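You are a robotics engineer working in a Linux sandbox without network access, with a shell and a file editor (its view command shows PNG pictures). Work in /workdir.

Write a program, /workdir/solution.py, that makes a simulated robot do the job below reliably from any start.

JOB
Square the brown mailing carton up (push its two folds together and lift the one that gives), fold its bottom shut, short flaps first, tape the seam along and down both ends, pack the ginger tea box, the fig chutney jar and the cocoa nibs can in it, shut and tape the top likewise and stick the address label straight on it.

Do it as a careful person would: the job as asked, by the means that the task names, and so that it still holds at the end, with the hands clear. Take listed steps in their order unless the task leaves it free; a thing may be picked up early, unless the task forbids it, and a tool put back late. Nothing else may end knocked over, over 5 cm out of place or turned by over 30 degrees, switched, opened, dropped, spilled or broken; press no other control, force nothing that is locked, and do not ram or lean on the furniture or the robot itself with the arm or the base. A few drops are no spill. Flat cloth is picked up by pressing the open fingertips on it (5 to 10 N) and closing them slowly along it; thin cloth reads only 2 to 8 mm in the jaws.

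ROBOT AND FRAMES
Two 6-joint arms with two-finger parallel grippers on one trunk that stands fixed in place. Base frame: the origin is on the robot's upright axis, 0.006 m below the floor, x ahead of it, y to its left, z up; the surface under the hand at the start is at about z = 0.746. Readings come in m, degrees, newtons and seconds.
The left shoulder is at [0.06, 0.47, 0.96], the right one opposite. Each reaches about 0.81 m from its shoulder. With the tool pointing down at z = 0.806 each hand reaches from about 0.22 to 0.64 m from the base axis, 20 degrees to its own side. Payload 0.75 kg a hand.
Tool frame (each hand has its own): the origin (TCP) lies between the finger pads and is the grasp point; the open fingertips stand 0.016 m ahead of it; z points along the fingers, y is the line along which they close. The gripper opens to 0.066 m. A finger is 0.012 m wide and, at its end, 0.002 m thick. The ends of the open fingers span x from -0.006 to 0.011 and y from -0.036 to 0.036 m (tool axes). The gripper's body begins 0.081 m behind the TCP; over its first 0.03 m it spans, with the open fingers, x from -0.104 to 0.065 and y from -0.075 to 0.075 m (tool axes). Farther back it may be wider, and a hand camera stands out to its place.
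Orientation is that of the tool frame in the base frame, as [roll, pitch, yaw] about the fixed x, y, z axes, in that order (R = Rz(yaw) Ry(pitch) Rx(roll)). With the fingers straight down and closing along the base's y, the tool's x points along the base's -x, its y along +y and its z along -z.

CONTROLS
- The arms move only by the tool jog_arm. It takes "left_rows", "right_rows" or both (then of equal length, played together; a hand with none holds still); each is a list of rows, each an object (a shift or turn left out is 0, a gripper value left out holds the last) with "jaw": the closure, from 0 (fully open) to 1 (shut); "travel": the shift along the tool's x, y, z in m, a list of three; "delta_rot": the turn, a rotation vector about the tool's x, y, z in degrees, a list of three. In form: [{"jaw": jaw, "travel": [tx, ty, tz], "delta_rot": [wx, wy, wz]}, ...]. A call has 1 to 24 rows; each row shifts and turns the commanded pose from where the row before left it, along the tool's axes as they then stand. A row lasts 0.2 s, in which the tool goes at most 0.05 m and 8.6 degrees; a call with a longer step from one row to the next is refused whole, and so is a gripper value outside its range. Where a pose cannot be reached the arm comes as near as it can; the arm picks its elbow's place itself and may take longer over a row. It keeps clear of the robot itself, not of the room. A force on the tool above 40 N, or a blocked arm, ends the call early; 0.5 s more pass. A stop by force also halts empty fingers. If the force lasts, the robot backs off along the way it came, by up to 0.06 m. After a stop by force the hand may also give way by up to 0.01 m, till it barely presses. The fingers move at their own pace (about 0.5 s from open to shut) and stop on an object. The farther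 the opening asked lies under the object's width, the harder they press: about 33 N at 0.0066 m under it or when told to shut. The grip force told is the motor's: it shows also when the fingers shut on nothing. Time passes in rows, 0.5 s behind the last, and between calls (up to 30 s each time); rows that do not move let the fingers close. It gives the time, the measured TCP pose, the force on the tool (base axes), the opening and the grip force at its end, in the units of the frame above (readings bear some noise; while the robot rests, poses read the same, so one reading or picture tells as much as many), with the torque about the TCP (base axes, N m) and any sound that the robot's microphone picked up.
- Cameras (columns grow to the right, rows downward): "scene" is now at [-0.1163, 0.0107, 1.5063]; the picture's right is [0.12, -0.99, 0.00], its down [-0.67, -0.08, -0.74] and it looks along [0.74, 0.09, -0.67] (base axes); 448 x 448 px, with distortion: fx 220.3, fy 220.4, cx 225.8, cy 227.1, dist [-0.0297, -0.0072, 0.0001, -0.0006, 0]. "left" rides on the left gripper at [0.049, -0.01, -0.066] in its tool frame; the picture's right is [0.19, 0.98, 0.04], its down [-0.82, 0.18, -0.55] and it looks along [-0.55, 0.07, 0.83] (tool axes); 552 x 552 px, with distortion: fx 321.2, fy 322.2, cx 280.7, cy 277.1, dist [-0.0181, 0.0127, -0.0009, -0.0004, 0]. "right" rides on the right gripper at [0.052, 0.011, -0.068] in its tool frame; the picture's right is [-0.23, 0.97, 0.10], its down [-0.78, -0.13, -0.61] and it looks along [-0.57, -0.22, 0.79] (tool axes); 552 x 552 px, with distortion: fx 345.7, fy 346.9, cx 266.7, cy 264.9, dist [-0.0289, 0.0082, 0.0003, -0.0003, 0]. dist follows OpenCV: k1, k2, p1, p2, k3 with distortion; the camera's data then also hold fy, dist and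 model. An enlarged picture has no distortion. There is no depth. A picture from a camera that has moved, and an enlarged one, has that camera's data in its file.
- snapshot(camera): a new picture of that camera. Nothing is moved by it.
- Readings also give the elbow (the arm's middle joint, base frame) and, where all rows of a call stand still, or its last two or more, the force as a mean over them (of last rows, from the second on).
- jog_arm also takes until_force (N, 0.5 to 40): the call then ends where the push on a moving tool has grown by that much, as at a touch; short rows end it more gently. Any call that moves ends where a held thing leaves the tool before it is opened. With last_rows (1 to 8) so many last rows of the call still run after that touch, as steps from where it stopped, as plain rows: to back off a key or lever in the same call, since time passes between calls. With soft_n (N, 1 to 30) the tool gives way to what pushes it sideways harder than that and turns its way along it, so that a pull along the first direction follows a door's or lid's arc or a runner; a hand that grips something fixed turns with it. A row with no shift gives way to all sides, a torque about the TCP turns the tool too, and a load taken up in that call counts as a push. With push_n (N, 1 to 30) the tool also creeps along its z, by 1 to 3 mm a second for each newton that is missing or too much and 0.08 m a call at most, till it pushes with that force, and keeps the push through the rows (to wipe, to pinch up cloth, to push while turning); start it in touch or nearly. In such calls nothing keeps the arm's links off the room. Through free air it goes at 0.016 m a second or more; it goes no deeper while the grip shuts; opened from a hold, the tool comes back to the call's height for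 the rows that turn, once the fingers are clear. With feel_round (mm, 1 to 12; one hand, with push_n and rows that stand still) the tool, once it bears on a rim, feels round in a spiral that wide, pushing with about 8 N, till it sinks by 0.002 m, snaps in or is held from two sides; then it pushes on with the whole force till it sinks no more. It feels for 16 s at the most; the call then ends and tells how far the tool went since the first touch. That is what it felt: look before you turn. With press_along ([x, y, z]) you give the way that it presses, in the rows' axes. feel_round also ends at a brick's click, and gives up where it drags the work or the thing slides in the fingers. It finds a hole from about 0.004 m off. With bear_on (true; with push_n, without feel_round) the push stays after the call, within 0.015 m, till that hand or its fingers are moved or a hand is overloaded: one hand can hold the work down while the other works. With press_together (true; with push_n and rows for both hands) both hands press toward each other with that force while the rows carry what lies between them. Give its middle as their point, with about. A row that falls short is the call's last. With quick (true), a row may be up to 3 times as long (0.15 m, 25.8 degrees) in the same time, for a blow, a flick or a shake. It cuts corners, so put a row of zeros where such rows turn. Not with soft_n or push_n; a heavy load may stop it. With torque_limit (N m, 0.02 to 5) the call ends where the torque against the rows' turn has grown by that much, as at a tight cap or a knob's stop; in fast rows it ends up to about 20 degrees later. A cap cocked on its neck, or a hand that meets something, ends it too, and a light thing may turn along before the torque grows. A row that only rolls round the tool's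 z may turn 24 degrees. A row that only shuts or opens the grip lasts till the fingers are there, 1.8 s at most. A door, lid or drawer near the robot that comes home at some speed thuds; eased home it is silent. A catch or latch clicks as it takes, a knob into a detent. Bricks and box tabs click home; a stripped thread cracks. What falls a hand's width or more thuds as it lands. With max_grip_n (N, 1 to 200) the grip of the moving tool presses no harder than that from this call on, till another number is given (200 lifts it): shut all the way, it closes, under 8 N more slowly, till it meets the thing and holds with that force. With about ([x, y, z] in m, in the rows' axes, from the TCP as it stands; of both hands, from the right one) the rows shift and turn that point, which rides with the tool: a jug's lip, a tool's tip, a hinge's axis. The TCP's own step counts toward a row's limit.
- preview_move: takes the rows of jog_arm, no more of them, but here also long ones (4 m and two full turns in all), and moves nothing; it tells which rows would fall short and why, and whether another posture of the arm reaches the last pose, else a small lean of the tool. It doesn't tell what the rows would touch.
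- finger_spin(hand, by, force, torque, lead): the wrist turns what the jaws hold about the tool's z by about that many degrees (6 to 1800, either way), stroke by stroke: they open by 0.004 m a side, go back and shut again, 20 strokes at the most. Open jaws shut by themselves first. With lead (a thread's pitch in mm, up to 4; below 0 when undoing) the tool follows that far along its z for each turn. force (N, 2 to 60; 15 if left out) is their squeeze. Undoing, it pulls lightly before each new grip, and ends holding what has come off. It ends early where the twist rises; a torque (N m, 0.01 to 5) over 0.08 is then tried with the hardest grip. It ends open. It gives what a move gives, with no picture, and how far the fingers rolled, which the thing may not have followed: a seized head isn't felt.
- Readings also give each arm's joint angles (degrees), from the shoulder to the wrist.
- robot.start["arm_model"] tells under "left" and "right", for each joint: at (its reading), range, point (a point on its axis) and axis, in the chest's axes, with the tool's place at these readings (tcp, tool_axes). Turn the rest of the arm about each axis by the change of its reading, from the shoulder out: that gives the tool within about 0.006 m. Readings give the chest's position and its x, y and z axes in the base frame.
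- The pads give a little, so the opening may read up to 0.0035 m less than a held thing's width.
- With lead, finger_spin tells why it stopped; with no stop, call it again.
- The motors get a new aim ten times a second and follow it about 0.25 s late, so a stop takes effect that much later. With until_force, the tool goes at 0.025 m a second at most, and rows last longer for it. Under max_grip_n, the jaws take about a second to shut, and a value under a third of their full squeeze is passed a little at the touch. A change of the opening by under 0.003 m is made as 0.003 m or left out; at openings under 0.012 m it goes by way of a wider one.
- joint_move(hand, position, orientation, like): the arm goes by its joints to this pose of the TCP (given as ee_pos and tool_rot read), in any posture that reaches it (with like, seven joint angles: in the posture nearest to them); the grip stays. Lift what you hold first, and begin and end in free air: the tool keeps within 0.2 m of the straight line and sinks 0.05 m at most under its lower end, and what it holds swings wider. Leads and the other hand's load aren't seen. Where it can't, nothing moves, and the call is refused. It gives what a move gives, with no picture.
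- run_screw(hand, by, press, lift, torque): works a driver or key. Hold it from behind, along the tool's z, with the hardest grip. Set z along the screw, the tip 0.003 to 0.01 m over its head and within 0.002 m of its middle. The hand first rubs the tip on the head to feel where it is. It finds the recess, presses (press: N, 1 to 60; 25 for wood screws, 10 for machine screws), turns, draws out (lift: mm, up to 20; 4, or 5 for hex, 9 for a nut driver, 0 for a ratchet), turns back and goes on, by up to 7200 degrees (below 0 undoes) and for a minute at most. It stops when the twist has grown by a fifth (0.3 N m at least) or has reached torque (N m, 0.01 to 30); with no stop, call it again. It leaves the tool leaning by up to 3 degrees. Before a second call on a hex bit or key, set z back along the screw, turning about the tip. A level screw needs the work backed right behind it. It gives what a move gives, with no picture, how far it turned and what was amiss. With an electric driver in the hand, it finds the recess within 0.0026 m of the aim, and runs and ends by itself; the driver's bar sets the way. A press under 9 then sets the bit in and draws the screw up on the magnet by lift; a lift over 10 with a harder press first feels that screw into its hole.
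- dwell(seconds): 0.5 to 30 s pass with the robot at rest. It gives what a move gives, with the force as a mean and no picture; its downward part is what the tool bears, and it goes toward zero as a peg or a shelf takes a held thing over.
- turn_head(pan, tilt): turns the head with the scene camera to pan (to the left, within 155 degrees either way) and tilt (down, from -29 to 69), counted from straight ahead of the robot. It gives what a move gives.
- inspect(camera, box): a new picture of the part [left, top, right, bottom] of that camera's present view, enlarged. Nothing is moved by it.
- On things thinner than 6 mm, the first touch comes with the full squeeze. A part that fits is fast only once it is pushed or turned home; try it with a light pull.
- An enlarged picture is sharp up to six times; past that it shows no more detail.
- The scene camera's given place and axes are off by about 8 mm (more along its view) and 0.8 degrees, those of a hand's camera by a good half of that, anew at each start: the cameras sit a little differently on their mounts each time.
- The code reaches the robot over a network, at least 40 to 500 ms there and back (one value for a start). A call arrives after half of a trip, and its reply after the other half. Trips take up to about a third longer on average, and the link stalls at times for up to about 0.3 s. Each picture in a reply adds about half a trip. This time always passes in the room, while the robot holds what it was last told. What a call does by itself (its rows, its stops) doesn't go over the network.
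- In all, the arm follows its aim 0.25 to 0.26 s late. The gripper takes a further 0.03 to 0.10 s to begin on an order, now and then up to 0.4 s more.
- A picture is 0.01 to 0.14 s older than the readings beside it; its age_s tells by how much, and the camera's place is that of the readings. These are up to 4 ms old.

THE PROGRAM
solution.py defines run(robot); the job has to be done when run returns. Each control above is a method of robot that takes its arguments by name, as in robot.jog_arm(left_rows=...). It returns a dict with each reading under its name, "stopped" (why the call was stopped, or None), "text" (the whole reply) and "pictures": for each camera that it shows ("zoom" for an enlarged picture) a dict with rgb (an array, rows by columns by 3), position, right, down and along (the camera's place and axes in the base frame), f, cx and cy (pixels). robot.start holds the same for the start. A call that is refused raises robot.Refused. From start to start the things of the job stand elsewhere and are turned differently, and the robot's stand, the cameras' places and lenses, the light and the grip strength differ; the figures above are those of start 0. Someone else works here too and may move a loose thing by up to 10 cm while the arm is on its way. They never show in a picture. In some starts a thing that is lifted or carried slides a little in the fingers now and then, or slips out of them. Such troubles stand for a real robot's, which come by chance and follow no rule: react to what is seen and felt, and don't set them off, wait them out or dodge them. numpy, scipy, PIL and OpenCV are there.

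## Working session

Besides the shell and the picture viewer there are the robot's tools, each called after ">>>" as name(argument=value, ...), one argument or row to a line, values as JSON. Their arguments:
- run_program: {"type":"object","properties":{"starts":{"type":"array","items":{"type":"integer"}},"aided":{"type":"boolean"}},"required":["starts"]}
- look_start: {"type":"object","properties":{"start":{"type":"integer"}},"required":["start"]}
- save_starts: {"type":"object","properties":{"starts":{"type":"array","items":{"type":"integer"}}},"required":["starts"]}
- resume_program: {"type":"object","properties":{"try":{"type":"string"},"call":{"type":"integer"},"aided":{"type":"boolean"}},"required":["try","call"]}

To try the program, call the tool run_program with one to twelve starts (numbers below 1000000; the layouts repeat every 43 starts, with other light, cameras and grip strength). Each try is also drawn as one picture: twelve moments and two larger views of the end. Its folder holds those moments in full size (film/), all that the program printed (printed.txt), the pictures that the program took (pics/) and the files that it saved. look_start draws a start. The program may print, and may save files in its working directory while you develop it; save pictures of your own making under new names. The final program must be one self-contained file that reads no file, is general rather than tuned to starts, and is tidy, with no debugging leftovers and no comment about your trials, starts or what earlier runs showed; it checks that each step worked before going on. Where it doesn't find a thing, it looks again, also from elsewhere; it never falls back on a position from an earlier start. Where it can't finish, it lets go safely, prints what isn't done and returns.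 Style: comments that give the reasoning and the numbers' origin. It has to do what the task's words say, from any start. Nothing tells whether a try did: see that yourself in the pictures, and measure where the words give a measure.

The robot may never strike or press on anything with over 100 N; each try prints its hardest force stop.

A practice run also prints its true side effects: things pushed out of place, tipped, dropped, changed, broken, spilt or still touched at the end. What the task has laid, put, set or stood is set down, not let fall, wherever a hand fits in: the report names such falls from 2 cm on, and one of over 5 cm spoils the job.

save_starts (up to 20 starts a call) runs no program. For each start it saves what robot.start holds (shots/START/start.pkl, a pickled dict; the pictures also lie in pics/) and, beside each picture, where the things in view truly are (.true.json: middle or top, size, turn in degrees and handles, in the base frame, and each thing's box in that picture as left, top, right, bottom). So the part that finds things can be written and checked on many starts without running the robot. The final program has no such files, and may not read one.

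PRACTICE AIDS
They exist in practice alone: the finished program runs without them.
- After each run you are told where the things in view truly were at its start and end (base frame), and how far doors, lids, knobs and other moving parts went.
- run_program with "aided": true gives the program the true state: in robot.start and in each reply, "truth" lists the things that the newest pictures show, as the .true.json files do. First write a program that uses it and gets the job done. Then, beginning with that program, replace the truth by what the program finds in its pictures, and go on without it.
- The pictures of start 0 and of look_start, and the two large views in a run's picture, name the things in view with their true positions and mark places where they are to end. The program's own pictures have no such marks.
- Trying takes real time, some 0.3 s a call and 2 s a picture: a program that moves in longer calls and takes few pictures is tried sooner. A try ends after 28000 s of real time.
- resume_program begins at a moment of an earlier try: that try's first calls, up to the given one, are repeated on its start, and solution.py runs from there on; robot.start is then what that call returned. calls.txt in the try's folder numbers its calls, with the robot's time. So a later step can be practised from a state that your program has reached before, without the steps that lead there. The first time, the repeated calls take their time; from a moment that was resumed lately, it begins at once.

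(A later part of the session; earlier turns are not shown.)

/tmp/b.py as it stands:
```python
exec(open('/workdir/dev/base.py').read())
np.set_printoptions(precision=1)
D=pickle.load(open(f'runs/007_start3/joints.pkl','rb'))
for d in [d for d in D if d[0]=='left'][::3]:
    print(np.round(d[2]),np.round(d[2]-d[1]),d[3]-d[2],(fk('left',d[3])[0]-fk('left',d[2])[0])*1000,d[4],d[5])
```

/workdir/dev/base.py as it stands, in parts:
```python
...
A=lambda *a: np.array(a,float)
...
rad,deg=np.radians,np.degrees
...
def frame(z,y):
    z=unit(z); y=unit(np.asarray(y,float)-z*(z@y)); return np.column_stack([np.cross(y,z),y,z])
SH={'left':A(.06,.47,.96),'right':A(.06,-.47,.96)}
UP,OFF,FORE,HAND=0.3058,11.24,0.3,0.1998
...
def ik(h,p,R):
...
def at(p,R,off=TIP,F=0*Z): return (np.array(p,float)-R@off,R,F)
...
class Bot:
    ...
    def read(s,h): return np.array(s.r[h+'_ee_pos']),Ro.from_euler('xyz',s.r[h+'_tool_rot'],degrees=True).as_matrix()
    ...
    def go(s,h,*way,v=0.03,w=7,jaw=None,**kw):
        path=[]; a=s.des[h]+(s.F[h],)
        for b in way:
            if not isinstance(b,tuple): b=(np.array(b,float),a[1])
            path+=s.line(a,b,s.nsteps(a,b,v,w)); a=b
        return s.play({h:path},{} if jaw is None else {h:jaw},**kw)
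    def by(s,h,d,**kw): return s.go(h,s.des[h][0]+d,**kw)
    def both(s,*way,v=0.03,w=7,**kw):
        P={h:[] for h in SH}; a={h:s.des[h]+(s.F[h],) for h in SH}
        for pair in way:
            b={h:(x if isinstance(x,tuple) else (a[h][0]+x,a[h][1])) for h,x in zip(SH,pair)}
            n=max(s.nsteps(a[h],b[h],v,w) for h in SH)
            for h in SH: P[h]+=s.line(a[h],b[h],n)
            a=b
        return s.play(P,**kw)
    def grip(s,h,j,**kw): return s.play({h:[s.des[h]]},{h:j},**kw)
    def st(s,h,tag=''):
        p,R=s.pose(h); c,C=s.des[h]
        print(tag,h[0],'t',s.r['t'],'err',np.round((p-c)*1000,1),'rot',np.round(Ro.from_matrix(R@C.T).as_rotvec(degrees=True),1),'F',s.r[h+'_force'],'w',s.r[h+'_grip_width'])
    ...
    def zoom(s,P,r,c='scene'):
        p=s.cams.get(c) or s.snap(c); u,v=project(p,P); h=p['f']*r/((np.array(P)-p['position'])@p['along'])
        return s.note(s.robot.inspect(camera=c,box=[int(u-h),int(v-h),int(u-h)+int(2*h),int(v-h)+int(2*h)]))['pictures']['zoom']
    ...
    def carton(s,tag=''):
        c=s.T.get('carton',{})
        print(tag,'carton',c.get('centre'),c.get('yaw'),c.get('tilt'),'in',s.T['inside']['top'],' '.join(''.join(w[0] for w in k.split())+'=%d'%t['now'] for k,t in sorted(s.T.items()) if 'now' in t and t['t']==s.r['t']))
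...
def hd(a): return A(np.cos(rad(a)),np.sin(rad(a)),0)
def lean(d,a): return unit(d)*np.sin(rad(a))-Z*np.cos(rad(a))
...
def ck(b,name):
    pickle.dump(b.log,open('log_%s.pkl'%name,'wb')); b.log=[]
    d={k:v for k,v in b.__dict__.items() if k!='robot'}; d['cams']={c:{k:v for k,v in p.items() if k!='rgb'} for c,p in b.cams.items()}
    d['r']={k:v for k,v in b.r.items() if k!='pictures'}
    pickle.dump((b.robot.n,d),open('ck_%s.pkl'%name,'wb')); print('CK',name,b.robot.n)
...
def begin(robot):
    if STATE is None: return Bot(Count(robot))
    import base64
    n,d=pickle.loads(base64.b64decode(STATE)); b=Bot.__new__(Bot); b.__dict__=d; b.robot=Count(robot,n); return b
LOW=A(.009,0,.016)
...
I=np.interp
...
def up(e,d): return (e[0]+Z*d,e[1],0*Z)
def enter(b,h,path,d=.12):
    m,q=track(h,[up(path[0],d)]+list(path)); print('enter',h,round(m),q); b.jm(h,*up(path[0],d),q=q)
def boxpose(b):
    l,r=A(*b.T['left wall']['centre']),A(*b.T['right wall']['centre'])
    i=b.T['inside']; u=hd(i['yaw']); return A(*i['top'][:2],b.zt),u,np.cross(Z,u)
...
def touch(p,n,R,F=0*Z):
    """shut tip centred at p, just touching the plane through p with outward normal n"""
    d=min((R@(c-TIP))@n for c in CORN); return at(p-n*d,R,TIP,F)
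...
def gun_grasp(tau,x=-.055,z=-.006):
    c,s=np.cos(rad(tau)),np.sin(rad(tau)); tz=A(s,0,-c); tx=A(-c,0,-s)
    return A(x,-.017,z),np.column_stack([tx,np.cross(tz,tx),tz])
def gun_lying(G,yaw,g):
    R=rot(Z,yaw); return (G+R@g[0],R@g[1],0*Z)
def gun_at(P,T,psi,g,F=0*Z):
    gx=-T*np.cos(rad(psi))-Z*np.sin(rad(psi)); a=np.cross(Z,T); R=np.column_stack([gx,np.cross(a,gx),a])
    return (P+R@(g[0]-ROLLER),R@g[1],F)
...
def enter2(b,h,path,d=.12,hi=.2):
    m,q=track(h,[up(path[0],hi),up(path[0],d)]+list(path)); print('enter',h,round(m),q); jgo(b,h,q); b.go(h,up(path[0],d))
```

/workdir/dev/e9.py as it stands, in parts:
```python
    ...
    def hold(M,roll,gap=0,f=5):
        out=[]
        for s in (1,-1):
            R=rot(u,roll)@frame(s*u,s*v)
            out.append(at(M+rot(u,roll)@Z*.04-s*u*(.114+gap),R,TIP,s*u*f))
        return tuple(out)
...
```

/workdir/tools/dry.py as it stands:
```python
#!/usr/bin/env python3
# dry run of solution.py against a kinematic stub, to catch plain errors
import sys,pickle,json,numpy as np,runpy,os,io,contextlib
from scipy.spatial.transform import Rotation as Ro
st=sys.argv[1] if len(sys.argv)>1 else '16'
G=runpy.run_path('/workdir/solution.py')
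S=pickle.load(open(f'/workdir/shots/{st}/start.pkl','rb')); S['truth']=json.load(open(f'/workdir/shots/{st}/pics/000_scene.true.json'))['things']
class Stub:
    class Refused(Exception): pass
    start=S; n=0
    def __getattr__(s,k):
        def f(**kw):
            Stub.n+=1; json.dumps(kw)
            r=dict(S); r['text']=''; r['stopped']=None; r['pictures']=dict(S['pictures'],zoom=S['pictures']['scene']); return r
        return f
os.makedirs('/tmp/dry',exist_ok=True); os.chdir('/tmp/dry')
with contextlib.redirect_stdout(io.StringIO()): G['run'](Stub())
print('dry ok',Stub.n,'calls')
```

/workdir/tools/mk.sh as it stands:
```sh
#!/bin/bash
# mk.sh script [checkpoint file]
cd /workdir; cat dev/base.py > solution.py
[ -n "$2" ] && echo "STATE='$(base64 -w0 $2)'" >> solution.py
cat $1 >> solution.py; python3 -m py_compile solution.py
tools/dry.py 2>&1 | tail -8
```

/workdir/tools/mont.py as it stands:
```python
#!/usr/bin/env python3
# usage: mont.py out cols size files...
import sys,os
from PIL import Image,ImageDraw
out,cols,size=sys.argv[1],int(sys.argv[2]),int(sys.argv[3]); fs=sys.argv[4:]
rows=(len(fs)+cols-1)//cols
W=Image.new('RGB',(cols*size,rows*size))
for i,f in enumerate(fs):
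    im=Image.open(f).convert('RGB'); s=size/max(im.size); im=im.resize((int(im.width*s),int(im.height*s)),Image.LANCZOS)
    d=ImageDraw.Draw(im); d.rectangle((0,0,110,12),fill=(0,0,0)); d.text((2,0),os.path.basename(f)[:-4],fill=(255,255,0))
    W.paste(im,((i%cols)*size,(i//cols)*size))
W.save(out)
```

View /tmp/m.png

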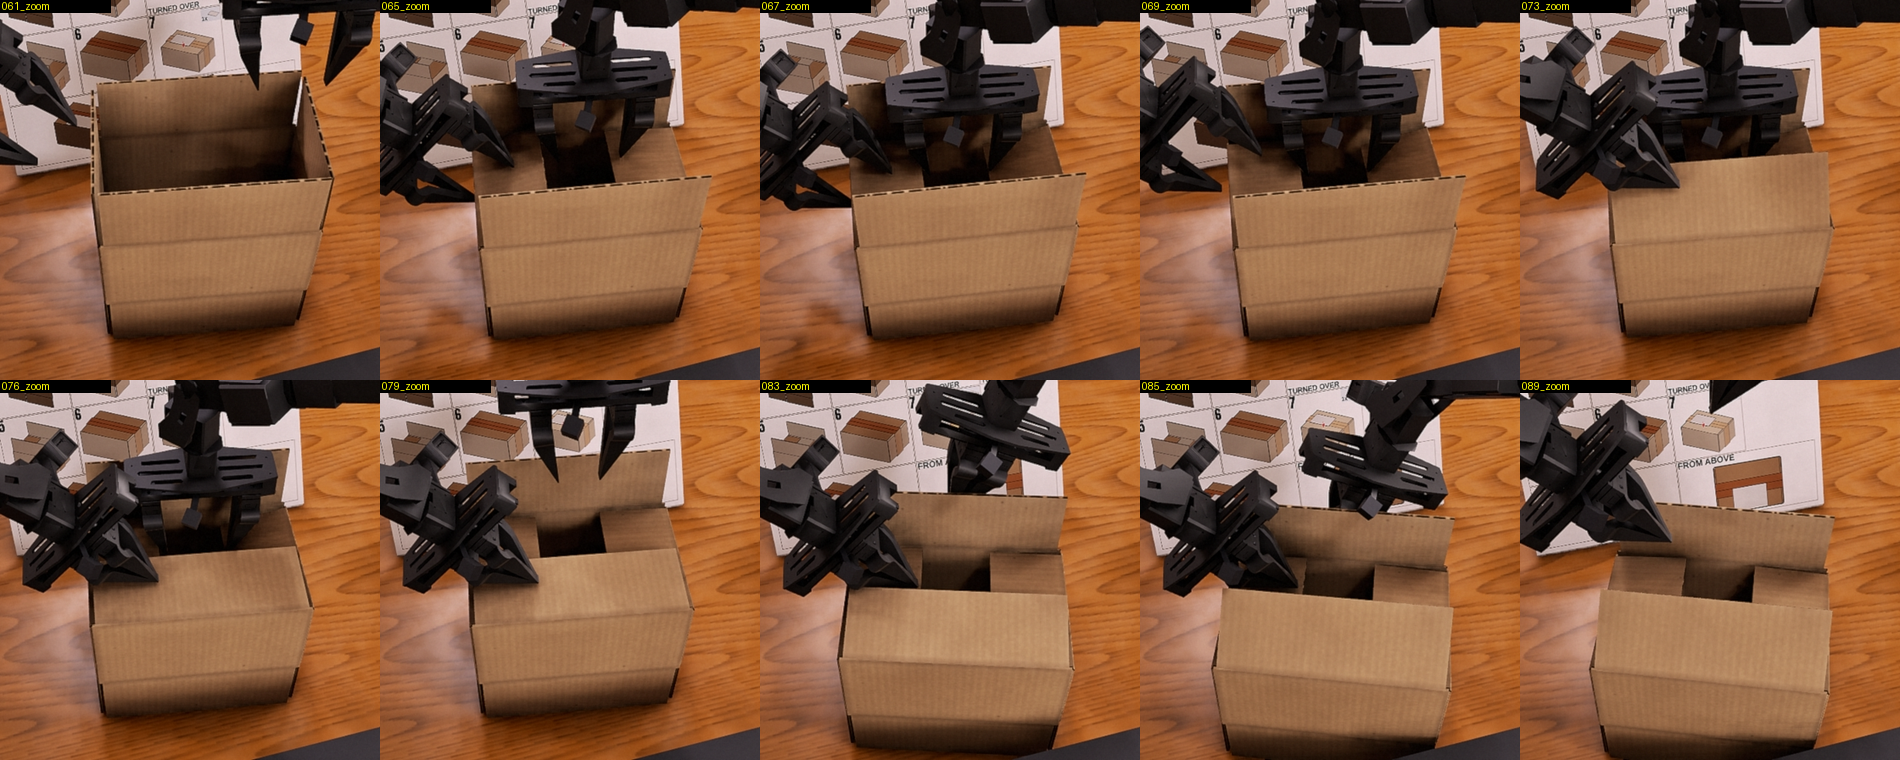

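```bash
cd /workdir && cat > dev/e17.py <<'EOF'
def run(robot):
    b=begin(robot); zt=b.zt
    M,u,v=boxpose(b); M0=M.copy()
    def look(tag): b.zoom(M0+Z*.17,.2); b.carton(tag); b.st('left'); b.st('right')
    H=.1255+.047
    RL=frame(lean(u,48),-Z); RR=frame(-Z,-u)
    def ll(a,gap=0,f=3):
        w=lambda a: Z*np.cos(rad(a))+v*np.sin(rad(a))
        return touch(M-u*.05-v*.0752+Z*(H+.0035)+w(a)*I(a,[0,45,90],[.057,.055,.048])+w(a-90)*(.0035+gap+I(a,[0,25],[.006,0])),w(a-90),RL,w(a+90)*f*(gap==0))
    b.go('left',b.des['left'][0]+Z*.06-u*.04,up(ll(0,.015),.04),jaw=1); b.go('left',ll(0,.015),*[ll(a) for a in range(0,91,5)],ll(90,f=12)); look('near90')
    b.grip('right',.4); b.by('right',Z*.11)
    b.grip('right',1)
    M,u,v=boxpose(b)
    def lr(a,gap=0):
        w=lambda a: Z*np.cos(rad(a))-v*np.sin(rad(a))
        return touch(M+u*.0+v*.0752+Z*(H+.0035)+w(a)*I(a,[0,45,90],[.057,.055,.048])+w(a-90)*(.0035+gap+I(a,[0,20],[.005,0])),w(a-90),RR,w(a+90)*3*(gap==0))
    RR=frame(lean(-u,25),-u)
    b.go('right',up(lr(0,.015),.035),lr(0,.015),*[lr(a) for a in range(0,16,5)]); look('far15')
    b.go('right',*[lr(a) for a in range(15,46,5)]); look('far45')
    b.go('right',*[lr(a) for a in range(45,91,5)]); look('far90')
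    ck(b,'shut')
    b.both(*[(ll(a),lr(a)) for a in range(90,29,-10)]); b.both((Z*.05,Z*.1)); look('rel')
    ck(b,'folded')
EOF
tools/mk.sh dev/e17.py runs/035_start16/ck_wedge.pkl
```

```text
dry ok 15 calls
```

>>> resume_program(
  try="035_start16",
  call=50,
  aided=true,
)

```text
start 16: the program ran to its end; ended at 126 s after 15 calls; force stops 0; side effects: none; picture: runs/036_start16/film.png
truly, at the start (base frame, m): brown mailing carton middle [0.44, -0.133, 0.739], turned -101.0 degrees; ginger tea box middle [0.271, 0.129, 0.766], turned -34.0 degrees; brown mailing carton inside top [0.396, -0.124, 0.815], turned -101.0 degrees; fig chutney jar middle [0.41, 0.119, 0.77], turned -80.0 degrees; cocoa nibs can middle [0.339, 0.207, 0.77], turned -114.0 degrees; address label middle [0.537, 0.135, 0.812], turned -70.0 degrees; brown mailing carton front bottom flap middle [0.352, -0.116, 0.739], turned to 0.0 degrees (shut 90.0, open 0.0); brown mailing carton back bottom flap middle [0.324, -0.263, 0.748], turned to 0.0 degrees (shut 90.0, open 0.0); brown mailing carton back wall middle [0.412, -0.28, 0.748], turned to 178.0 degrees (shut 90.0, open 0.0); brown mailing carton left bottom flap middle [0.363, -0.082, 0.745], turned to 0.0 degrees (shut 90.0, open 0.0); brown mailing carton left wall middle [0.446, -0.098, 0.745], turned to 2.0 degrees (shut 90.0, open 0.0); brown mailing carton front top flap middle [0.527, -0.149, 0.739], turned to 0.0 degrees (shut 90.0, open 0.0); brown mailing carton back top flap middle [0.499, -0.296, 0.748], turned to 0.0 degrees (shut 90.0, open 0.0); brown mailing carton left top flap middle [0.53, -0.114, 0.745], turned to 0.0 degrees (shut 90.0, open 0.0); label feeder middle [0.561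, 0.144, 0.774], turned -70.0 degrees; carton leaflet middle [0.695, -0.222, 0.87], turned -92.0 degrees
truly, at the end (base frame, m): brown mailing carton middle [0.304, -0.172, 0.863], turned -104.0 degrees; ginger tea box middle [0.271, 0.129, 0.766], turned -34.0 degrees; brown mailing carton inside top [0.379, -0.19, 0.908], turned -104.0 degrees; fig chutney jar middle [0.41, 0.119, 0.77], turned -80.0 degrees; cocoa nibs can middle [0.339, 0.207, 0.77], turned -114.0 degrees; address label middle [0.537, 0.135, 0.812], turned -70.0 degrees; brown mailing carton front bottom flap middle [0.333, -0.179, 0.938], turned to 51.0 degrees (shut 90.0, open 0.0); brown mailing carton left bottom flap middle [0.397, -0.118, 0.912], turned to 86.8 degrees (shut 90.0, open 0.0); brown mailing carton back bottom flap middle [0.427, -0.201, 0.941], turned to 45.9 degrees (shut 90.0, open 0.0); brown mailing carton left wall middle [0.406, -0.081, 0.863], turned to 90.2 degrees (shut 90.0, open 0.0); brown mailing carton right bottom flap middle [0.361, -0.262, 0.912], turned to 87.2 degrees (shut 90.0, open 0.0); brown mailing carton back wall middle [0.454, -0.208, 0.863], turned to 89.8 degrees (shut 90.0, open 0.0); brown mailing carton right wall middle [0.352, -0.299, 0.863], turned to 90.2 degrees (shut 90.0, open 0.0); brown mailing carton left top flap middle [0.406, -0.081, 0.778], turned to 0.0 degrees (shut 90.0, open 0.0); brown mailing carton front top flap middle [0.305, -0.172, 0.775], turned to 1.5 degrees (shut 90.0, open 0.0); brown mailing carton right top flap middle [0.352, -0.299, 0.778], turned to -0.0 degrees (shut 90.0, open 0.0)
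truly, parts that move: brown mailing carton front bottom flap turns from 90 (shut) to 0 (open) degrees: 0 at the start, 0 to 90.3 on the way, 51 at the end; brown mailing carton back bottom flap turns from 90 (shut) to 0 (open) degrees: 0 at the start, 0 to 88.9 on the way, 45.9 at the end; brown mailing carton back wall turns from 90 (shut) to 0 (open) degrees: 178 at the start, 88.5 to 178 on the way, 89.8 at the end; brown mailing carton left bottom flap turns from 90 (shut) to 0 (open) degrees: 0 at the start, 0 to 90 on the way, 86.8 at the end; brown mailing carton left wall turns from 90 (shut) to 0 (open) degrees: 2 at the start, 2 to 91.5 on the way, 90.2 at the end; brown mailing carton front top flap turns from 90 (shut) to 0 (open) degrees: 0 at the start, 0 to 3.6 on the way, 1.5 at the end; brown mailing carton back top flap turns from 90 (shut) to 0 (open) degrees: 0 at the start, 0 to 0 on the way, 0 at the end; brown mailing carton left top flap turns from 90 (shut) to 0 (open) degrees: 0 at the start, 0 to 0 on the way, 0 at the end
near90 carton [0.306, -0.174, 0.863] -103.0 90 in [0.38, -0.192, 0.908] bbf=0 bw=88 fbf=90 ftf=1 lbf=89 ltf=0 lw=91 rbf=106 rtf=0 rw=91
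 l t 108.5 err [-3.8 -0.4 -2.2] rot [ 0.2  0.4 -0.7] F [0.4, -5.7, 12.4] w 0.0
 r t 108.5 err [ 0.8 -0.7 -1. ] rot [ 0.  -0.  -0.1] F [1.8, 1.7, 6.9] w 0.0659
far15 carton [0.303, -0.173, 0.863] -103.0 90 in [0.377, -0.191, 0.908] bbf=13 bw=88 fbf=90 ftf=3 lbf=90 ltf=0 lw=91 rbf=90 rtf=0 rw=91
 l t 115.9 err [-6. -0. -2.] rot [ 0.2  1.  -0.9] F [2.7, -7.4, 17.9] w 0.0
 r t 115.9 err [ 2.2 -2.8  0.5] rot [ 0.  -0.2 -0.2] F [19.5, 3.3, 1.5] w 0.0
far45 carton [0.303, -0.173, 0.863] -103.0 90 in [0.377, -0.191, 0.908] bbf=43 bw=88 fbf=90 ftf=3 lbf=90 ltf=0 lw=91 rbf=90 rtf=0 rw=91
 l t 118.4 err [-6.2  0.3 -2.7] rot [ 0.3  1.1 -0.9] F [4.0, -7.1, 16.9] w 0.0
 r t 118.4 err [ 1.8 -1.7  3.6] rot [-0.  -0.2 -0.1] F [15.9, 4.1, 5.8] w 0.0
far90 carton [0.304, -0.173, 0.863] -103.0 90 in [0.378, -0.191, 0.908] bbf=88 bw=88 fbf=90 ftf=3 lbf=90 ltf=0 lw=91 rbf=90 rtf=0 rw=91
 l t 121.5 err [-5.9  0.1 -2.6] rot [ 0.2  1.  -0.9] F [3.7, -9.7, 14.7] w 0.0
 r t 121.5 err [-1.7  1.   0. ] rot [0.1 0.6 0.6] F [-0.2, -0.4, 9.6] w 0.0
CK shut 62
rel carton [0.304, -0.172, 0.863] -104.0 90 in [0.379, -0.19, 0.908] bbf=45 bw=89 fbf=51 ftf=1 lbf=86 ltf=0 lw=90 rbf=87 rtf=0 rw=90
 l t 126.0 err [ 1.5 -0.3 -6.5] rot [0.2 0.2 0.2] F [0.2, 0.0, -6.3] w 0.0
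 r t 126.0 err [ 0.6 -1.7 -2.1] rot [-0.2  0.3 -0. ] F [-0.4, 0.5, -6.7] w 0.0
CK folded 65
```

```bash
cd /workdir && cat > dev/e18.py <<'EOF'
def run(robot):
    b=begin(robot); zt=b.zt
    M,u,v=boxpose(b); M0=M.copy()
    def look(tag,P=None,r=.2):
        b.zoom(M0+Z*.17 if P is None else P,r); b.carton(tag); b.st('left'); b.st('right'); t=b.T.get('red tape gun'); print('   ',t and (t['centre'],t['handles'],t['yaw'],t['tilt'],t['t']),[k for k in b.T if 'tape' in k])
    top=.1255+.054
    b.by('right',Z*.05+u*.15)
    g=b.g=gun_grasp(39); P=gun_lying(A(.431,-.574,.766),-35,g)
    enter(b,'right',[P],.15); b.go('right',up(P,.05)); b.go('right',P,v=.01); b.grip('right',1); b.st('right')
    b.by('right',Z*.3,v=.025)
    RL=frame(lean(u,52),v); hold=lambda d,f: at(M-u*.06+Z*(top+d),RL,LOW,-Z*f)
    b.go('left',b.des['left'][0]+Z*.02,hold(.09,0),jaw=0); b.go('left',hold(.045,0),hold(0,5),hold(0,12),v=.008); look('held')
    S=M+Z*(top+.012)
    way=[gun_at(S,u,42,g),gun_at(S+u*.13-Z*.06,u,42,g)]
    enter2(b,'right',[gun_at(S+u*.15,u,42,g)]+way,.05,.08); b.go('right',up(way[0],.03)); look('over')
    ck(b,'over')
    M,u,v=boxpose(b); S=M+Z*(top+.012)
    b.go('right',gun_at(S,u,42,g,-3*Z),v=.005); look('down')
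    b.go('right',gun_at(S+u*.05,u,42,g,-3*Z),v=.005); look('5cm')
    b.go('right',gun_at(S+u*.10,u,42,g,-3*Z),v=.005); look('10cm')
    ck(b,'10cm')
EOF
tools/mk.sh dev/e18.py runs/036_start16/ck_folded.pkl
```

```text
    return s.play({h:path},{} if jaw is None else {h:jaw},**kw)
           ~~~~~~^^^^^^^^^^^^^^^^^^^^^^^^^^^^^^^^^^^^^^^^^^^^^^
  File "/workdir/solution.py", line 93, in play
    q=near(h,*s.des[h],s.qd[h]); s.fr[h]=np.clip(s.fr[h]+5*(q-s.qd[h]),-FRIC,FRIC); s.qd[h]=q
  File "/workdir/solution.py", line 61, in near
    if not S: raise RuntimeError('no ik %s %s %s'%(h,p,R[:,2]))
              ^^^^^^^^^^^^^^^^^^^^^^^^^^^^^^^^^^^^^^^^^^^^^^^^^
RuntimeError: no ik left [ 0.3914 -0.1245  1.0251] [-0.1831 -0.7661 -0.6161]
```

```bash
cd /workdir && python3 - <<'EOF'
s=open('dev/e18.py').read()
s=s.replace("RL=frame(lean(u,52),v)","RL=frame(lean(u,52),-v)").replace("b.go('left',b.des['left'][0]+Z*.02,hold(.09,0),jaw=0);","print(b.qd['left'],ik('left',*hold(0,0)[:2])); b.go('left',b.des['left'][0]+Z*.02,hold(.09,0),jaw=0);")
open('/tmp/t.py','w').write(s)
EOF
cat dev/base.py > /tmp/b.py; cat >> /tmp/b.py <<'EOF'
n,d=pickle.load(open('runs/036_start16/ck_folded.pkl','rb')); print(d['qd'],d['des'])
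u=hd(-104); v=np.cross(Z,u); M=A(.379,-.19,.737)
for t in (45,52,60):
  for z in (0,.09):
    R=frame(lean(u,t),v); p=at(M-u*.06+Z*(.18+z),R,LOW); print(t,z,np.linalg.norm(p[0]-R[:,2]*HAND-SH['left']),ik('left',*p[:2]))
EOF
python3 /tmp/b.py
```

```text
{'left': array([-55.3742,  39.5894,  49.0906, -36.9624,  58.5082, -36.0112]), 'right': array([26.4351,  7.4423, 80.2884, 19.6085, 76.5644, 37.4905])} {'left': (array([ 0.3419, -0.1185,  1.0264]), array([[-0.9877,  0.1047, -0.1163],
       [ 0.1564,  0.6609, -0.734 ],
       [ 0.    , -0.7431, -0.6691]])), 'right': (array([ 0.4351, -0.2107,  1.0805]), array([[-0.9744,  0.2039,  0.0951],
       [ 0.225 ,  0.8831,  0.4118],
       [ 0.    ,  0.4226, -0.9063]]))}
45 0 0.6008590688012178 [array([-51.2662,  60.3803,  25.8861, -37.4957,  67.5911,  59.2054]), array([ -51.2662,   60.3803,   25.8861,  142.5043,  -67.5911, -120.7946])]
45 0.09 0.6245029938716059 []
52 0 0.5867420368535126 [array([-49.8255,  54.9795,  40.0608, -48.1255,  59.0998,  70.2657]), array([ -49.8255,   54.9795,   40.0608,  131.8745,  -59.0998, -109.7343])]
52 0.09 0.6081262612150552 []
60 0 0.5730276243154457 [array([-48.3643,  52.7267,  49.1065, -61.4389,  54.4809,  83.0393]), array([-48.3643,  52.7267,  49.1065, 118.5611, -54.4809, -96.9607])]
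60 0.09 0.5912238318798849 [array([-48.3643,  50.3149,  36.4295, -53.605 ,  62.6357,  68.1208]), array([ -48.3643,   50.3149,   36.4295,  126.395 ,  -62.6357, -111.8792])]
```

```bash
cd /workdir && sed -i 's/RL=frame(lean(u,52),v)/RL=frame(lean(u,60),v)/' dev/e18.py && tools/mk.sh dev/e18.py runs/036_start16/ck_folded.pkl
```

```text
    ~~~~~~^^^^^^^^^^^^^^^^^^^^^^^^^^^^^^^^^^^^^^^^^^^^^^^^
  File "/workdir/solution.py", line 223, in enter2
    m,q=track(h,[up(path[0],hi),up(path[0],d)]+list(path)); print('enter',h,round(m),q); jgo(b,h,q); b.go(h,up(path[0],d))
                                                                                         ~~~^^^^^^^
  File "/workdir/solution.py", line 220, in jgo
    n=max(1,int(np.ceil(np.abs(q-q0).max()/step))); path+=[fk(h,q0+(q-q0)*k/n) for k in range(1,n+1)]; q0=q
                               ~^~~
TypeError: unsupported operand type(s) for -: 'NoneType' and 'float'
```

```bash
cd /workdir && cat dev/base.py > /tmp/b.py; cat >> /tmp/b.py <<'EOF'
u=hd(-104); v=np.cross(Z,u); M=A(.379,-.19,.737)
HI[4]=170
for T in (u,-u):
 for tau in (0,20,39):
  for psi in (30,42,55,70,90):
    o=[]
    for s,z in ((-.126,.13),(-.11,.19),(0,.19),(.11,.19),(.126,.13)):
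        p=gun_at(M+T*s+Z*z,T,psi,gun_grasp(tau)); S=ik('right',*p[:2]); o.append('%.2f:%s'%(np.linalg.norm(p[0]-p[1][:,2]*HAND-SH['right']),np.round(S[0][3:]).astype(int) if S else '-'))
    print(T@u>0,tau,psi,*o)
EOF
python3 /tmp/b.py
```

```text
True 0 30 0.54:[ 62 138  -6] 0.54:[ 67 141   2] 0.49:[ 46 145 -20] 0.45:[ 21 148 -42] 0.44:[ 14 140 -49]
True 0 42 0.56:[ 72 139  18] 0.56:[ 78 141  27] 0.51:[ 57 147   4] 0.47:[ 32 151 -19] 0.45:[ 22 144 -30]
True 0 55 0.59:[ 85 138  48] 0.59:[ 93 139  58] 0.53:[ 69 146  31] 0.48:[ 46 153   8] 0.47:[ 33 146  -7]
True 0 70 0.63:- 0.63:- 0.56:[ 82 144  61] 0.51:[ 61 151  38] 0.49:[ 46 146  20]
True 0 90 0.68:- 0.68:- 0.60:[101 138 104] 0.54:[ 75 147  72] 0.52:[ 59 144  54]
True 20 30 0.50:[ 60 120 -10] 0.51:[ 63 125  -3] 0.46:[ 49 131 -17] 0.44:[ 32 138 -33] 0.43:[ 25 131 -41]
True 20 42 0.53:[ 62 122  10] 0.54:[ 66 126  18] 0.49:[ 54 133   3] 0.46:[ 37 140 -14] 0.44:[ 29 132 -24]
True 20 55 0.57:[ 66 125  34] 0.58:[ 71 129  43] 0.52:[ 58 134  24] 0.48:[ 43 141   8] 0.46:[ 34 134  -4]
True 20 70 0.62:- 0.63:- 0.56:[ 64 136  51] 0.51:[ 49 141  32] 0.48:[ 39 135  18]
True 20 90 0.68:- 0.69:- 0.62:- 0.55:[ 57 143  63] 0.52:[ 45 136  47]
True 39 30 0.46:[ 60 102 -13] 0.47:[ 62 108  -6] 0.43:[ 52 117 -16] 0.42:[ 39 127 -29] 0.40:[ 32 120 -38]
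True 39 42 0.49:[ 57 104   6] 0.50:[ 59 110  14] 0.46:[ 51 118   2] 0.44:[ 40 128 -12] 0.42:[ 34 120 -22]
True 39 55 0.54:[ 54 108  28] 0.55:[ 57 115  35] 0.50:[ 50 120  21] 0.47:[ 41 128   7] 0.44:[ 34 121  -3]
True 39 70 0.60:[ 55 121  58] 0.61:- 0.55:[ 49 125  44] 0.51:[ 40 130  28] 0.47:[ 34 122  17]
True 39 90 0.68:- 0.69:- 0.62:- 0.56:[ 40 136  55] 0.52:[ 32 126  43]
False 0 30 0.38:[ -95   85 -103] 0.41:[ -94   84 -115] 0.51:[ -92   85 -128] 0.62:- 0.63:-
False 0 42 0.36:[-96  84 -93] 0.39:[ -94   84 -105] 0.49:[ -92   85 -116] 0.60:[ -90   85 -140] 0.60:[ -90   85 -139]
False 0 55 0.32:[-96  84 -82] 0.36:[-94  83 -95] 0.46:[ -92   84 -103] 0.57:[ -91   85 -119] 0.57:[ -91   85 -113]
False 0 70 0.28:[-97  82 -68] 0.32:[-95  81 -81] 0.42:[-93  83 -86] 0.52:[-91  85 -97] 0.52:[-92  85 -91]
False 0 90 0.22:[-100   79  -47] 0.27:[-96  78 -62] 0.36:[-94  82 -62] 0.46:[-92  84 -69] 0.46:[-93  85 -61]
False 20 30 0.44:[ -76   92 -116] 0.47:[ -77   95 -127] 0.58:[ -79  100 -145] 0.69:- 0.69:-
False 20 42 0.42:[ -75   88 -107] 0.45:[ -75   92 -118] 0.55:[ -76   97 -131] 0.66:- 0.66:-
False 20 55 0.38:[-75  84 -98] 0.42:[ -74   87 -109] 0.52:[ -73   92 -117] 0.62:- 0.62:-
False 20 70 0.33:[-75  77 -86] 0.38:[-73  81 -98] 0.47:[ -72   85 -102] 0.57:[ -71   91 -114] 0.56:[ -71   89 -107]
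False 20 90 0.26:[-78  66 -71] 0.32:[-73  71 -84] 0.40:[-73  75 -80] 0.49:[-71  80 -85] 0.48:[-73  77 -76]
False 39 30 0.50:[ -63  104 -126] 0.53:[ -66  109 -136] 0.64:- 0.74:- 0.75:-
False 39 42 0.47:[ -60   97 -118] 0.51:[ -62  104 -128] 0.61:- 0.71:- 0.71:-
False 39 55 0.44:[ -57   90 -110] 0.48:[ -58   96 -120] 0.57:[ -60  106 -130] 0.67:- 0.67:-
False 39 70 0.39:[ -55   79 -103] 0.43:[ -54   87 -112] 0.52:[ -54   94 -114] 0.61:- 0.60:[ -56  104 -125]
False 39 90 0.31:[-52  62 -97] 0.37:[ -49   70 -105] 0.44:[-50  76 -98] 0.52:[ -50   82 -100] 0.51:[-51  77 -92]
```

```bash
cd /workdir && cat > dev/e18.py <<'EOF'
def run(robot):
    b=begin(robot); zt=b.zt
    M,u,v=boxpose(b); M0=M.copy()
    def look(tag,P=None,r=.22):
        b.zoom(M0+Z*.2+u*.05 if P is None else P,r); b.carton(tag); b.st('left'); b.st('right'); t=b.T.get('red tape gun'); print('   ',t and (t['centre'],t['handles'],t['yaw'],t['tilt'],t['t']),[k for k in b.T if 'tape' in k])
    top=.1255+.054
    b.by('right',Z*.05+u*.15)
    g=b.g=gun_grasp(0,-.042); P=gun_lying(A(.431,-.574,.766),-35,g)
    enter(b,'right',[P],.15); b.go('right',up(P,.05)); b.go('right',P,v=.01); b.grip('right',1); b.st('right')
    b.by('right',Z*.27,v=.025)
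    RL=frame(lean(u,60),v); hold=lambda d,f: at(M-u*.06+Z*(top+d),RL,LOW,-Z*f)
    b.go('left',b.des['left'][0]+Z*.02,hold(.09,0),jaw=0); b.go('left',hold(.045,0),hold(0,5),hold(0,12),v=.008); look('held',b.des['right'][0])
    S=M+u*.126+Z*(top-.05)
    way=[gun_at(S+u*.03,-u,80,g),gun_at(S-u*.13+Z*.06,-u,80,g)]
    enter2(b,'right',[gun_at(S+u*.15+v*.05,-u,50,g)]+way,.05,.08); b.go('right',way[0]); look('over')
    ck(b,'over')
    M,u,v=boxpose(b); S=M+u*.126+Z*(top-.05)
    b.go('right',gun_at(S,-u,80,g,-1*u+3*Z),v=.005); look('wall')
    b.go('right',gun_at(S+Z*.05,-u,80,g,-1*u+3*Z),v=.005); look('up')
    ck(b,'up')
    b.go('right',gun_at(S+Z*.062-u*.012,-u,80,g,-1*Z),gun_at(S+Z*.062-u*.08,-u,80,g,-3*Z),v=.005); look('top')
    ck(b,'top')
EOF
tools/mk.sh dev/e18.py runs/036_start16/ck_folded.pkl
```

```text
dry ok 20 calls
```

>>> resume_program(
  try="036_start16",
  call=65,
  aided=true,
)

```text
start 16: the program ran to its end; ended at 166 s after 20 calls; force stops 1, the hardest at 50 N; side effects: parcel back bottom is still touched; parcel front bottom is still touched; picture: runs/037_start16/film.png
truly, at the start (base frame, m): brown mailing carton middle [0.44, -0.133, 0.739], turned -101.0 degrees; ginger tea box middle [0.271, 0.129, 0.766], turned -34.0 degrees; brown mailing carton inside top [0.396, -0.124, 0.815], turned -101.0 degrees; fig chutney jar middle [0.41, 0.119, 0.77], turned -80.0 degrees; cocoa nibs can middle [0.339, 0.207, 0.77], turned -114.0 degrees; address label middle [0.537, 0.135, 0.812], turned -70.0 degrees; brown mailing carton front bottom flap middle [0.352, -0.116, 0.739], turned to 0.0 degrees (shut 90.0, open 0.0); brown mailing carton back bottom flap middle [0.324, -0.263, 0.748], turned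 to 0.0 degrees (shut 90.0, open 0.0); brown mailing carton back wall middle [0.412, -0.28, 0.748], turned to 178.0 degrees (shut 90.0, open 0.0); brown mailing carton left bottom flap middle [0.363, -0.082, 0.745], turned to 0.0 degrees (shut 90.0, open 0.0); brown mailing carton left wall middle [0.446, -0.098, 0.745], turned to 2.0 degrees (shut 90.0, open 0.0); brown mailing carton front top flap middle [0.527, -0.149, 0.739], turned to 0.0 degrees (shut 90.0, open 0.0); brown mailing carton back top flap middle [0.499, -0.296, 0.748], turned to 0.0 degrees (shut 90.0, open 0.0); brown mailing carton left top flap middle [0.53, -0.114, 0.745], turned to 0.0 degrees (shut 90.0, open 0.0); label feeder middle [0.561, 0.144, 0.774], turned -70.0 degrees; carton leaflet middle [0.695, -0.222, 0.87], turned -92.0 degrees
truly, at the end (base frame, m): brown mailing carton middle [0.304, -0.172, 0.863], turned -104.0 degrees; ginger tea box middle [0.271, 0.129, 0.766], turned -34.0 degrees; brown mailing carton inside top [0.379, -0.19, 0.908], turned -104.0 degrees; fig chutney jar middle [0.41, 0.119, 0.77], turned -80.0 degrees; cocoa nibs can middle [0.339, 0.207, 0.77], turned -114.0 degrees; address label middle [0.537, 0.135, 0.812], turned -70.0 degrees; brown mailing carton left bottom flap middle [0.397, -0.118, 0.91], turned to 90.0 degrees (shut 90.0, open 0.0); brown mailing carton left wall middle [0.406, -0.081, 0.863], turned to 90.1 degrees (shut 90.0, open 0.0); brown mailing carton back bottom flap middle [0.417, -0.199, 0.914], turned to 90.3 degrees (shut 90.0, open 0.0); brown mailing carton front bottom flap middle [0.341, -0.181, 0.914], turned to 90.3 degrees (shut 90.0, open 0.0); brown mailing carton back wall middle [0.454, -0.208, 0.863],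 turned to 89.9 degrees (shut 90.0, open 0.0); brown mailing carton right bottom flap middle [0.361, -0.261, 0.91], turned to 90.0 degrees (shut 90.0, open 0.0); brown mailing carton left top flap middle [0.406, -0.081, 0.778], turned to 0.0 degrees (shut 90.0, open 0.0); brown mailing carton front top flap middle [0.305, -0.172, 0.775], turned to 1.6 degrees (shut 90.0, open 0.0); brown mailing carton right wall middle [0.352, -0.299, 0.863], turned to 90.1 degrees (shut 90.0, open 0.0); brown mailing carton right top flap middle [0.352, -0.299, 0.778], turned to -0.0 degrees (shut 90.0, open 0.0)
truly, parts that move: brown mailing carton front bottom flap turns from 90 (shut) to 0 (open) degrees: 0 at the start, 0 to 90.3 on the way, 90.3 at the end; brown mailing carton back bottom flap turns from 90 (shut) to 0 (open) degrees: 0 at the start, 0 to 90.3 on the way, 90.3 at the end; brown mailing carton back wall turns from 90 (shut) to 0 (open) degrees: 178 at the start, 88.5 to 178 on the way, 89.9 at the end; brown mailing carton left bottom flap turns from 90 (shut) to 0 (open) degrees: 0 at the start, 0 to 90 on the way, 90 at the end; brown mailing carton left wall turns from 90 (shut) to 0 (open) degrees: 2 at the start, 2 to 91.5 on the way, 90.1 at the end; brown mailing carton front top flap turns from 90 (shut) to 0 (open) degrees: 0 at the start, 0 to 3.6 on the way, 1.6 at the end; brown mailing carton back top flap turns from 90 (shut) to 0 (open) degrees: 0 at the start, -0.5 to 1.4 on the way, 1.3 at the end; brown mailing carton left top flap turns from 90 (shut) to 0 (open) degrees: 0 at the start, 0 to 0 on the way, 0 at the end
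enter right 28 [-16.0185   3.522  115.5792   0.      60.8988  18.9815]
   TXT stopped in row 6 (right hand): the force on the tool passed its limit at 50 N (the readings are from after the stop); the commanded pose is now the measured one
 r t 134.1 err [-0.3  0.1 -0. ] rot [0.  0.1 0. ] F [-0.7, 0.3, -0.5] w 0.0
held carton [0.304, -0.172, 0.863] -104.0 90 in [0.379, -0.19, 0.908] bbf=90 btf=1 bw=89 fbf=90 ftf=1 lbf=90 ltf=0 lw=90 rbf=90 rw=90
 l t 144.5 err [ 4.1  1.5 -2.6] rot [-1.   0.3  0.6] F [10.1, -10.5, 22.7] w 0.0659
 r t 144.5 err [-0.5 -0.1 -2. ] rot [ 0.3  0.6 -0.2] F [0.1, -0.2, -6.6] w 0.0
    ([0.443, -0.577, 0.766], [[0.356, -0.537, 0.766]], -35.0, 0, 134.1) ['red tape gun']
enter right 23 [  45.3179  -24.0982  143.9944 -106.4748   63.7447  -96.2364]
jgo right [-0.3 -0.3 -0.5  1.  -0.7 -0.5]
over carton [0.304, -0.172, 0.863] -104.0 90 in [0.379, -0.19, 0.908] bbf=90 btf=1 bw=89 fbf=90 ftf=1 lbf=90 ltf=0 lw=90 rbf=90 rw=90
 l t 155.4 err [ 4.   1.4 -2.4] rot [-1.1  0.3  0.6] F [9.8, -11.2, 23.8] w 0.0659
 r t 155.4 err [-0.1  0.4 -0.4] rot [-0.1  0.7 -0.3] F [3.1, 0.4, 4.0] w 0.0
    ([0.443, -0.577, 0.766], [[0.356, -0.537, 0.766]], -35.0, 0, 134.1) ['red tape gun']
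CK over 79
wall carton [0.304, -0.172, 0.863] -104.0 90 in [0.379, -0.19, 0.908] bbf=90 btf=1 bw=89 fbf=90 ftf=1 lbf=90 ltf=0 lw=90 rbf=90 rw=90
 l t 157.7 err [ 4.   1.4 -2.4] rot [-1.1  0.3  0.6] F [9.5, -9.8, 23.7] w 0.0659
 r t 157.7 err [-1.   1.4  1.8] rot [ 0.3  0.2 -0.2] F [-1.3, -9.2, 1.0] w 0.0
    ([0.443, -0.577, 0.766], [[0.356, -0.537, 0.766]], -35.0, 0, 134.1) ['red tape gun']
up carton [0.304, -0.172, 0.863] -104.0 90 in [0.379, -0.19, 0.908] bbf=90 btf=1 bw=89 fbf=90 ftf=1 lbf=90 ltf=0 lw=90 rbf=90 rw=90
 l t 161.1 err [ 4.   1.4 -2.4] rot [-1.1  0.3  0.6] F [9.6, -10.8, 23.8] w 0.0659
 r t 161.1 err [-0.9  1.5  3.3] rot [ 0.5 -0.3  0.3] F [-1.2, 0.3, -6.9] w 0.0
    ([0.443, -0.577, 0.766], [[0.356, -0.537, 0.766]], -35.0, 0, 134.1) ['red tape gun']
CK up 83
top carton [0.304, -0.172, 0.863] -104.0 90 in [0.379, -0.19, 0.908] bbf=90 btf=1 bw=89 fbf=90 ftf=1 lbf=90 ltf=0 lw=90 rbf=90 rw=90
 l t 165.8 err [ 4.   1.4 -2.4] rot [-1.1  0.3  0.6] F [9.2, -9.8, 23.4] w 0.0659
 r t 165.8 err [ 0.3  1.1 -6.3] rot [-0.1  1.5 -0.1] F [-2.9, -10.8, -2.0] w 0.0
    ([0.443, -0.577, 0.766], [[0.356, -0.537, 0.766]], -35.0, 0, 134.1) ['red tape gun']
CK top 85
```

```bash
cd /workdir && cat > tools/last.sh <<'EOF'
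#!/bin/bash
# montage of the last run's last N pictures: last.sh cols size [pattern] [N]
cd /workdir; R=$(ls -d runs/* | tail -1); tools/mont.py /tmp/m.png ${1:-4} ${2:-448} $(ls $R/pics/*.png | grep -v '/000_' | grep -E "${3:-zoom|left|right}" | tail -${4:-99}); echo $R; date
EOF
tools/last.sh 3 448 zoom 5
```

```text
runs/037_start16
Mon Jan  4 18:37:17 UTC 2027
```

View /tmp/m.png

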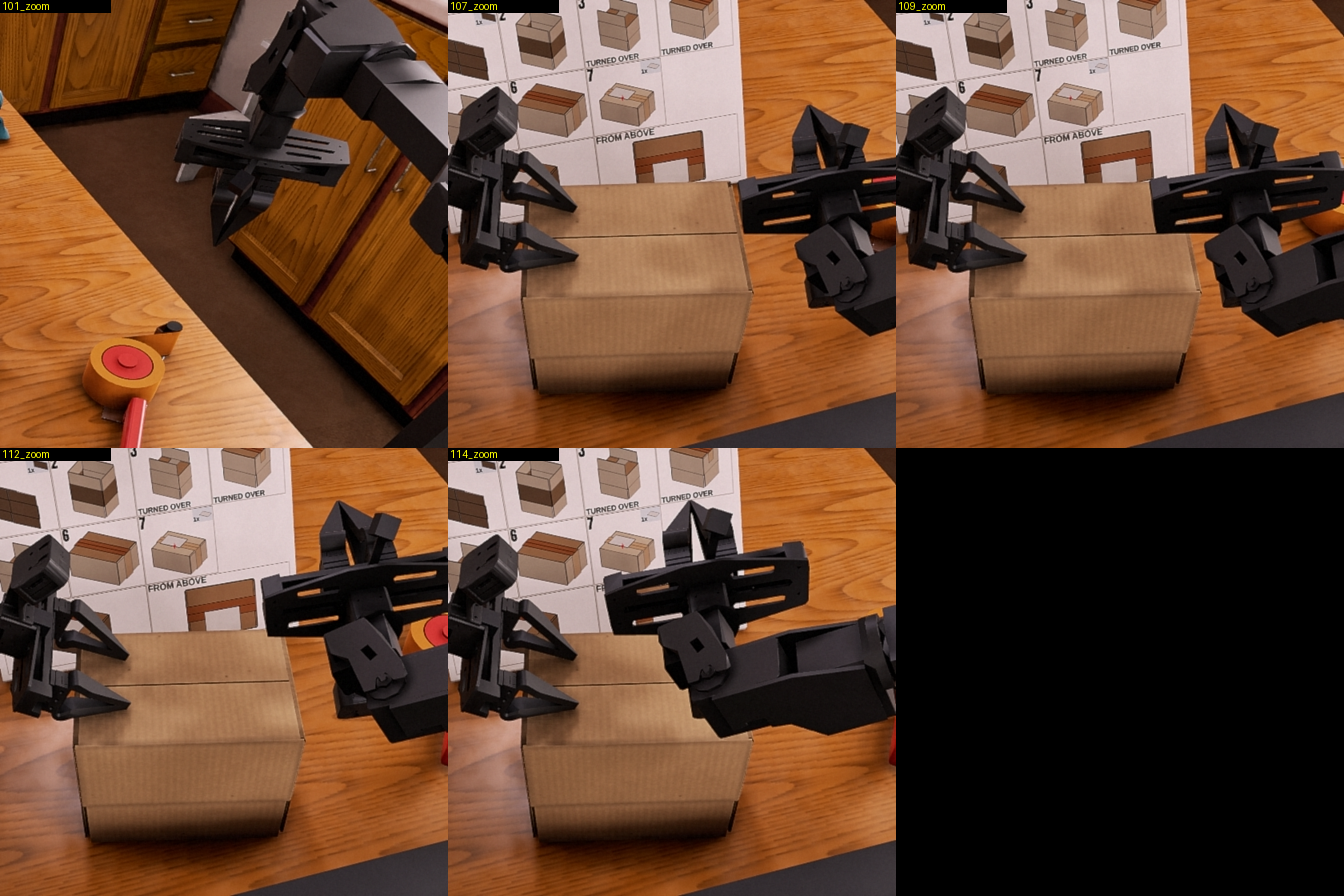

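```bash
cd /workdir && sed -i "s/b.by('right',Z\*.05+u\*.15)/b.by('right',Z*.05+u*.15,jaw=0)/" dev/e18.py && tools/mk.sh dev/e18.py runs/036_start16/ck_folded.pkl
```

```text
dry ok 20 calls
```

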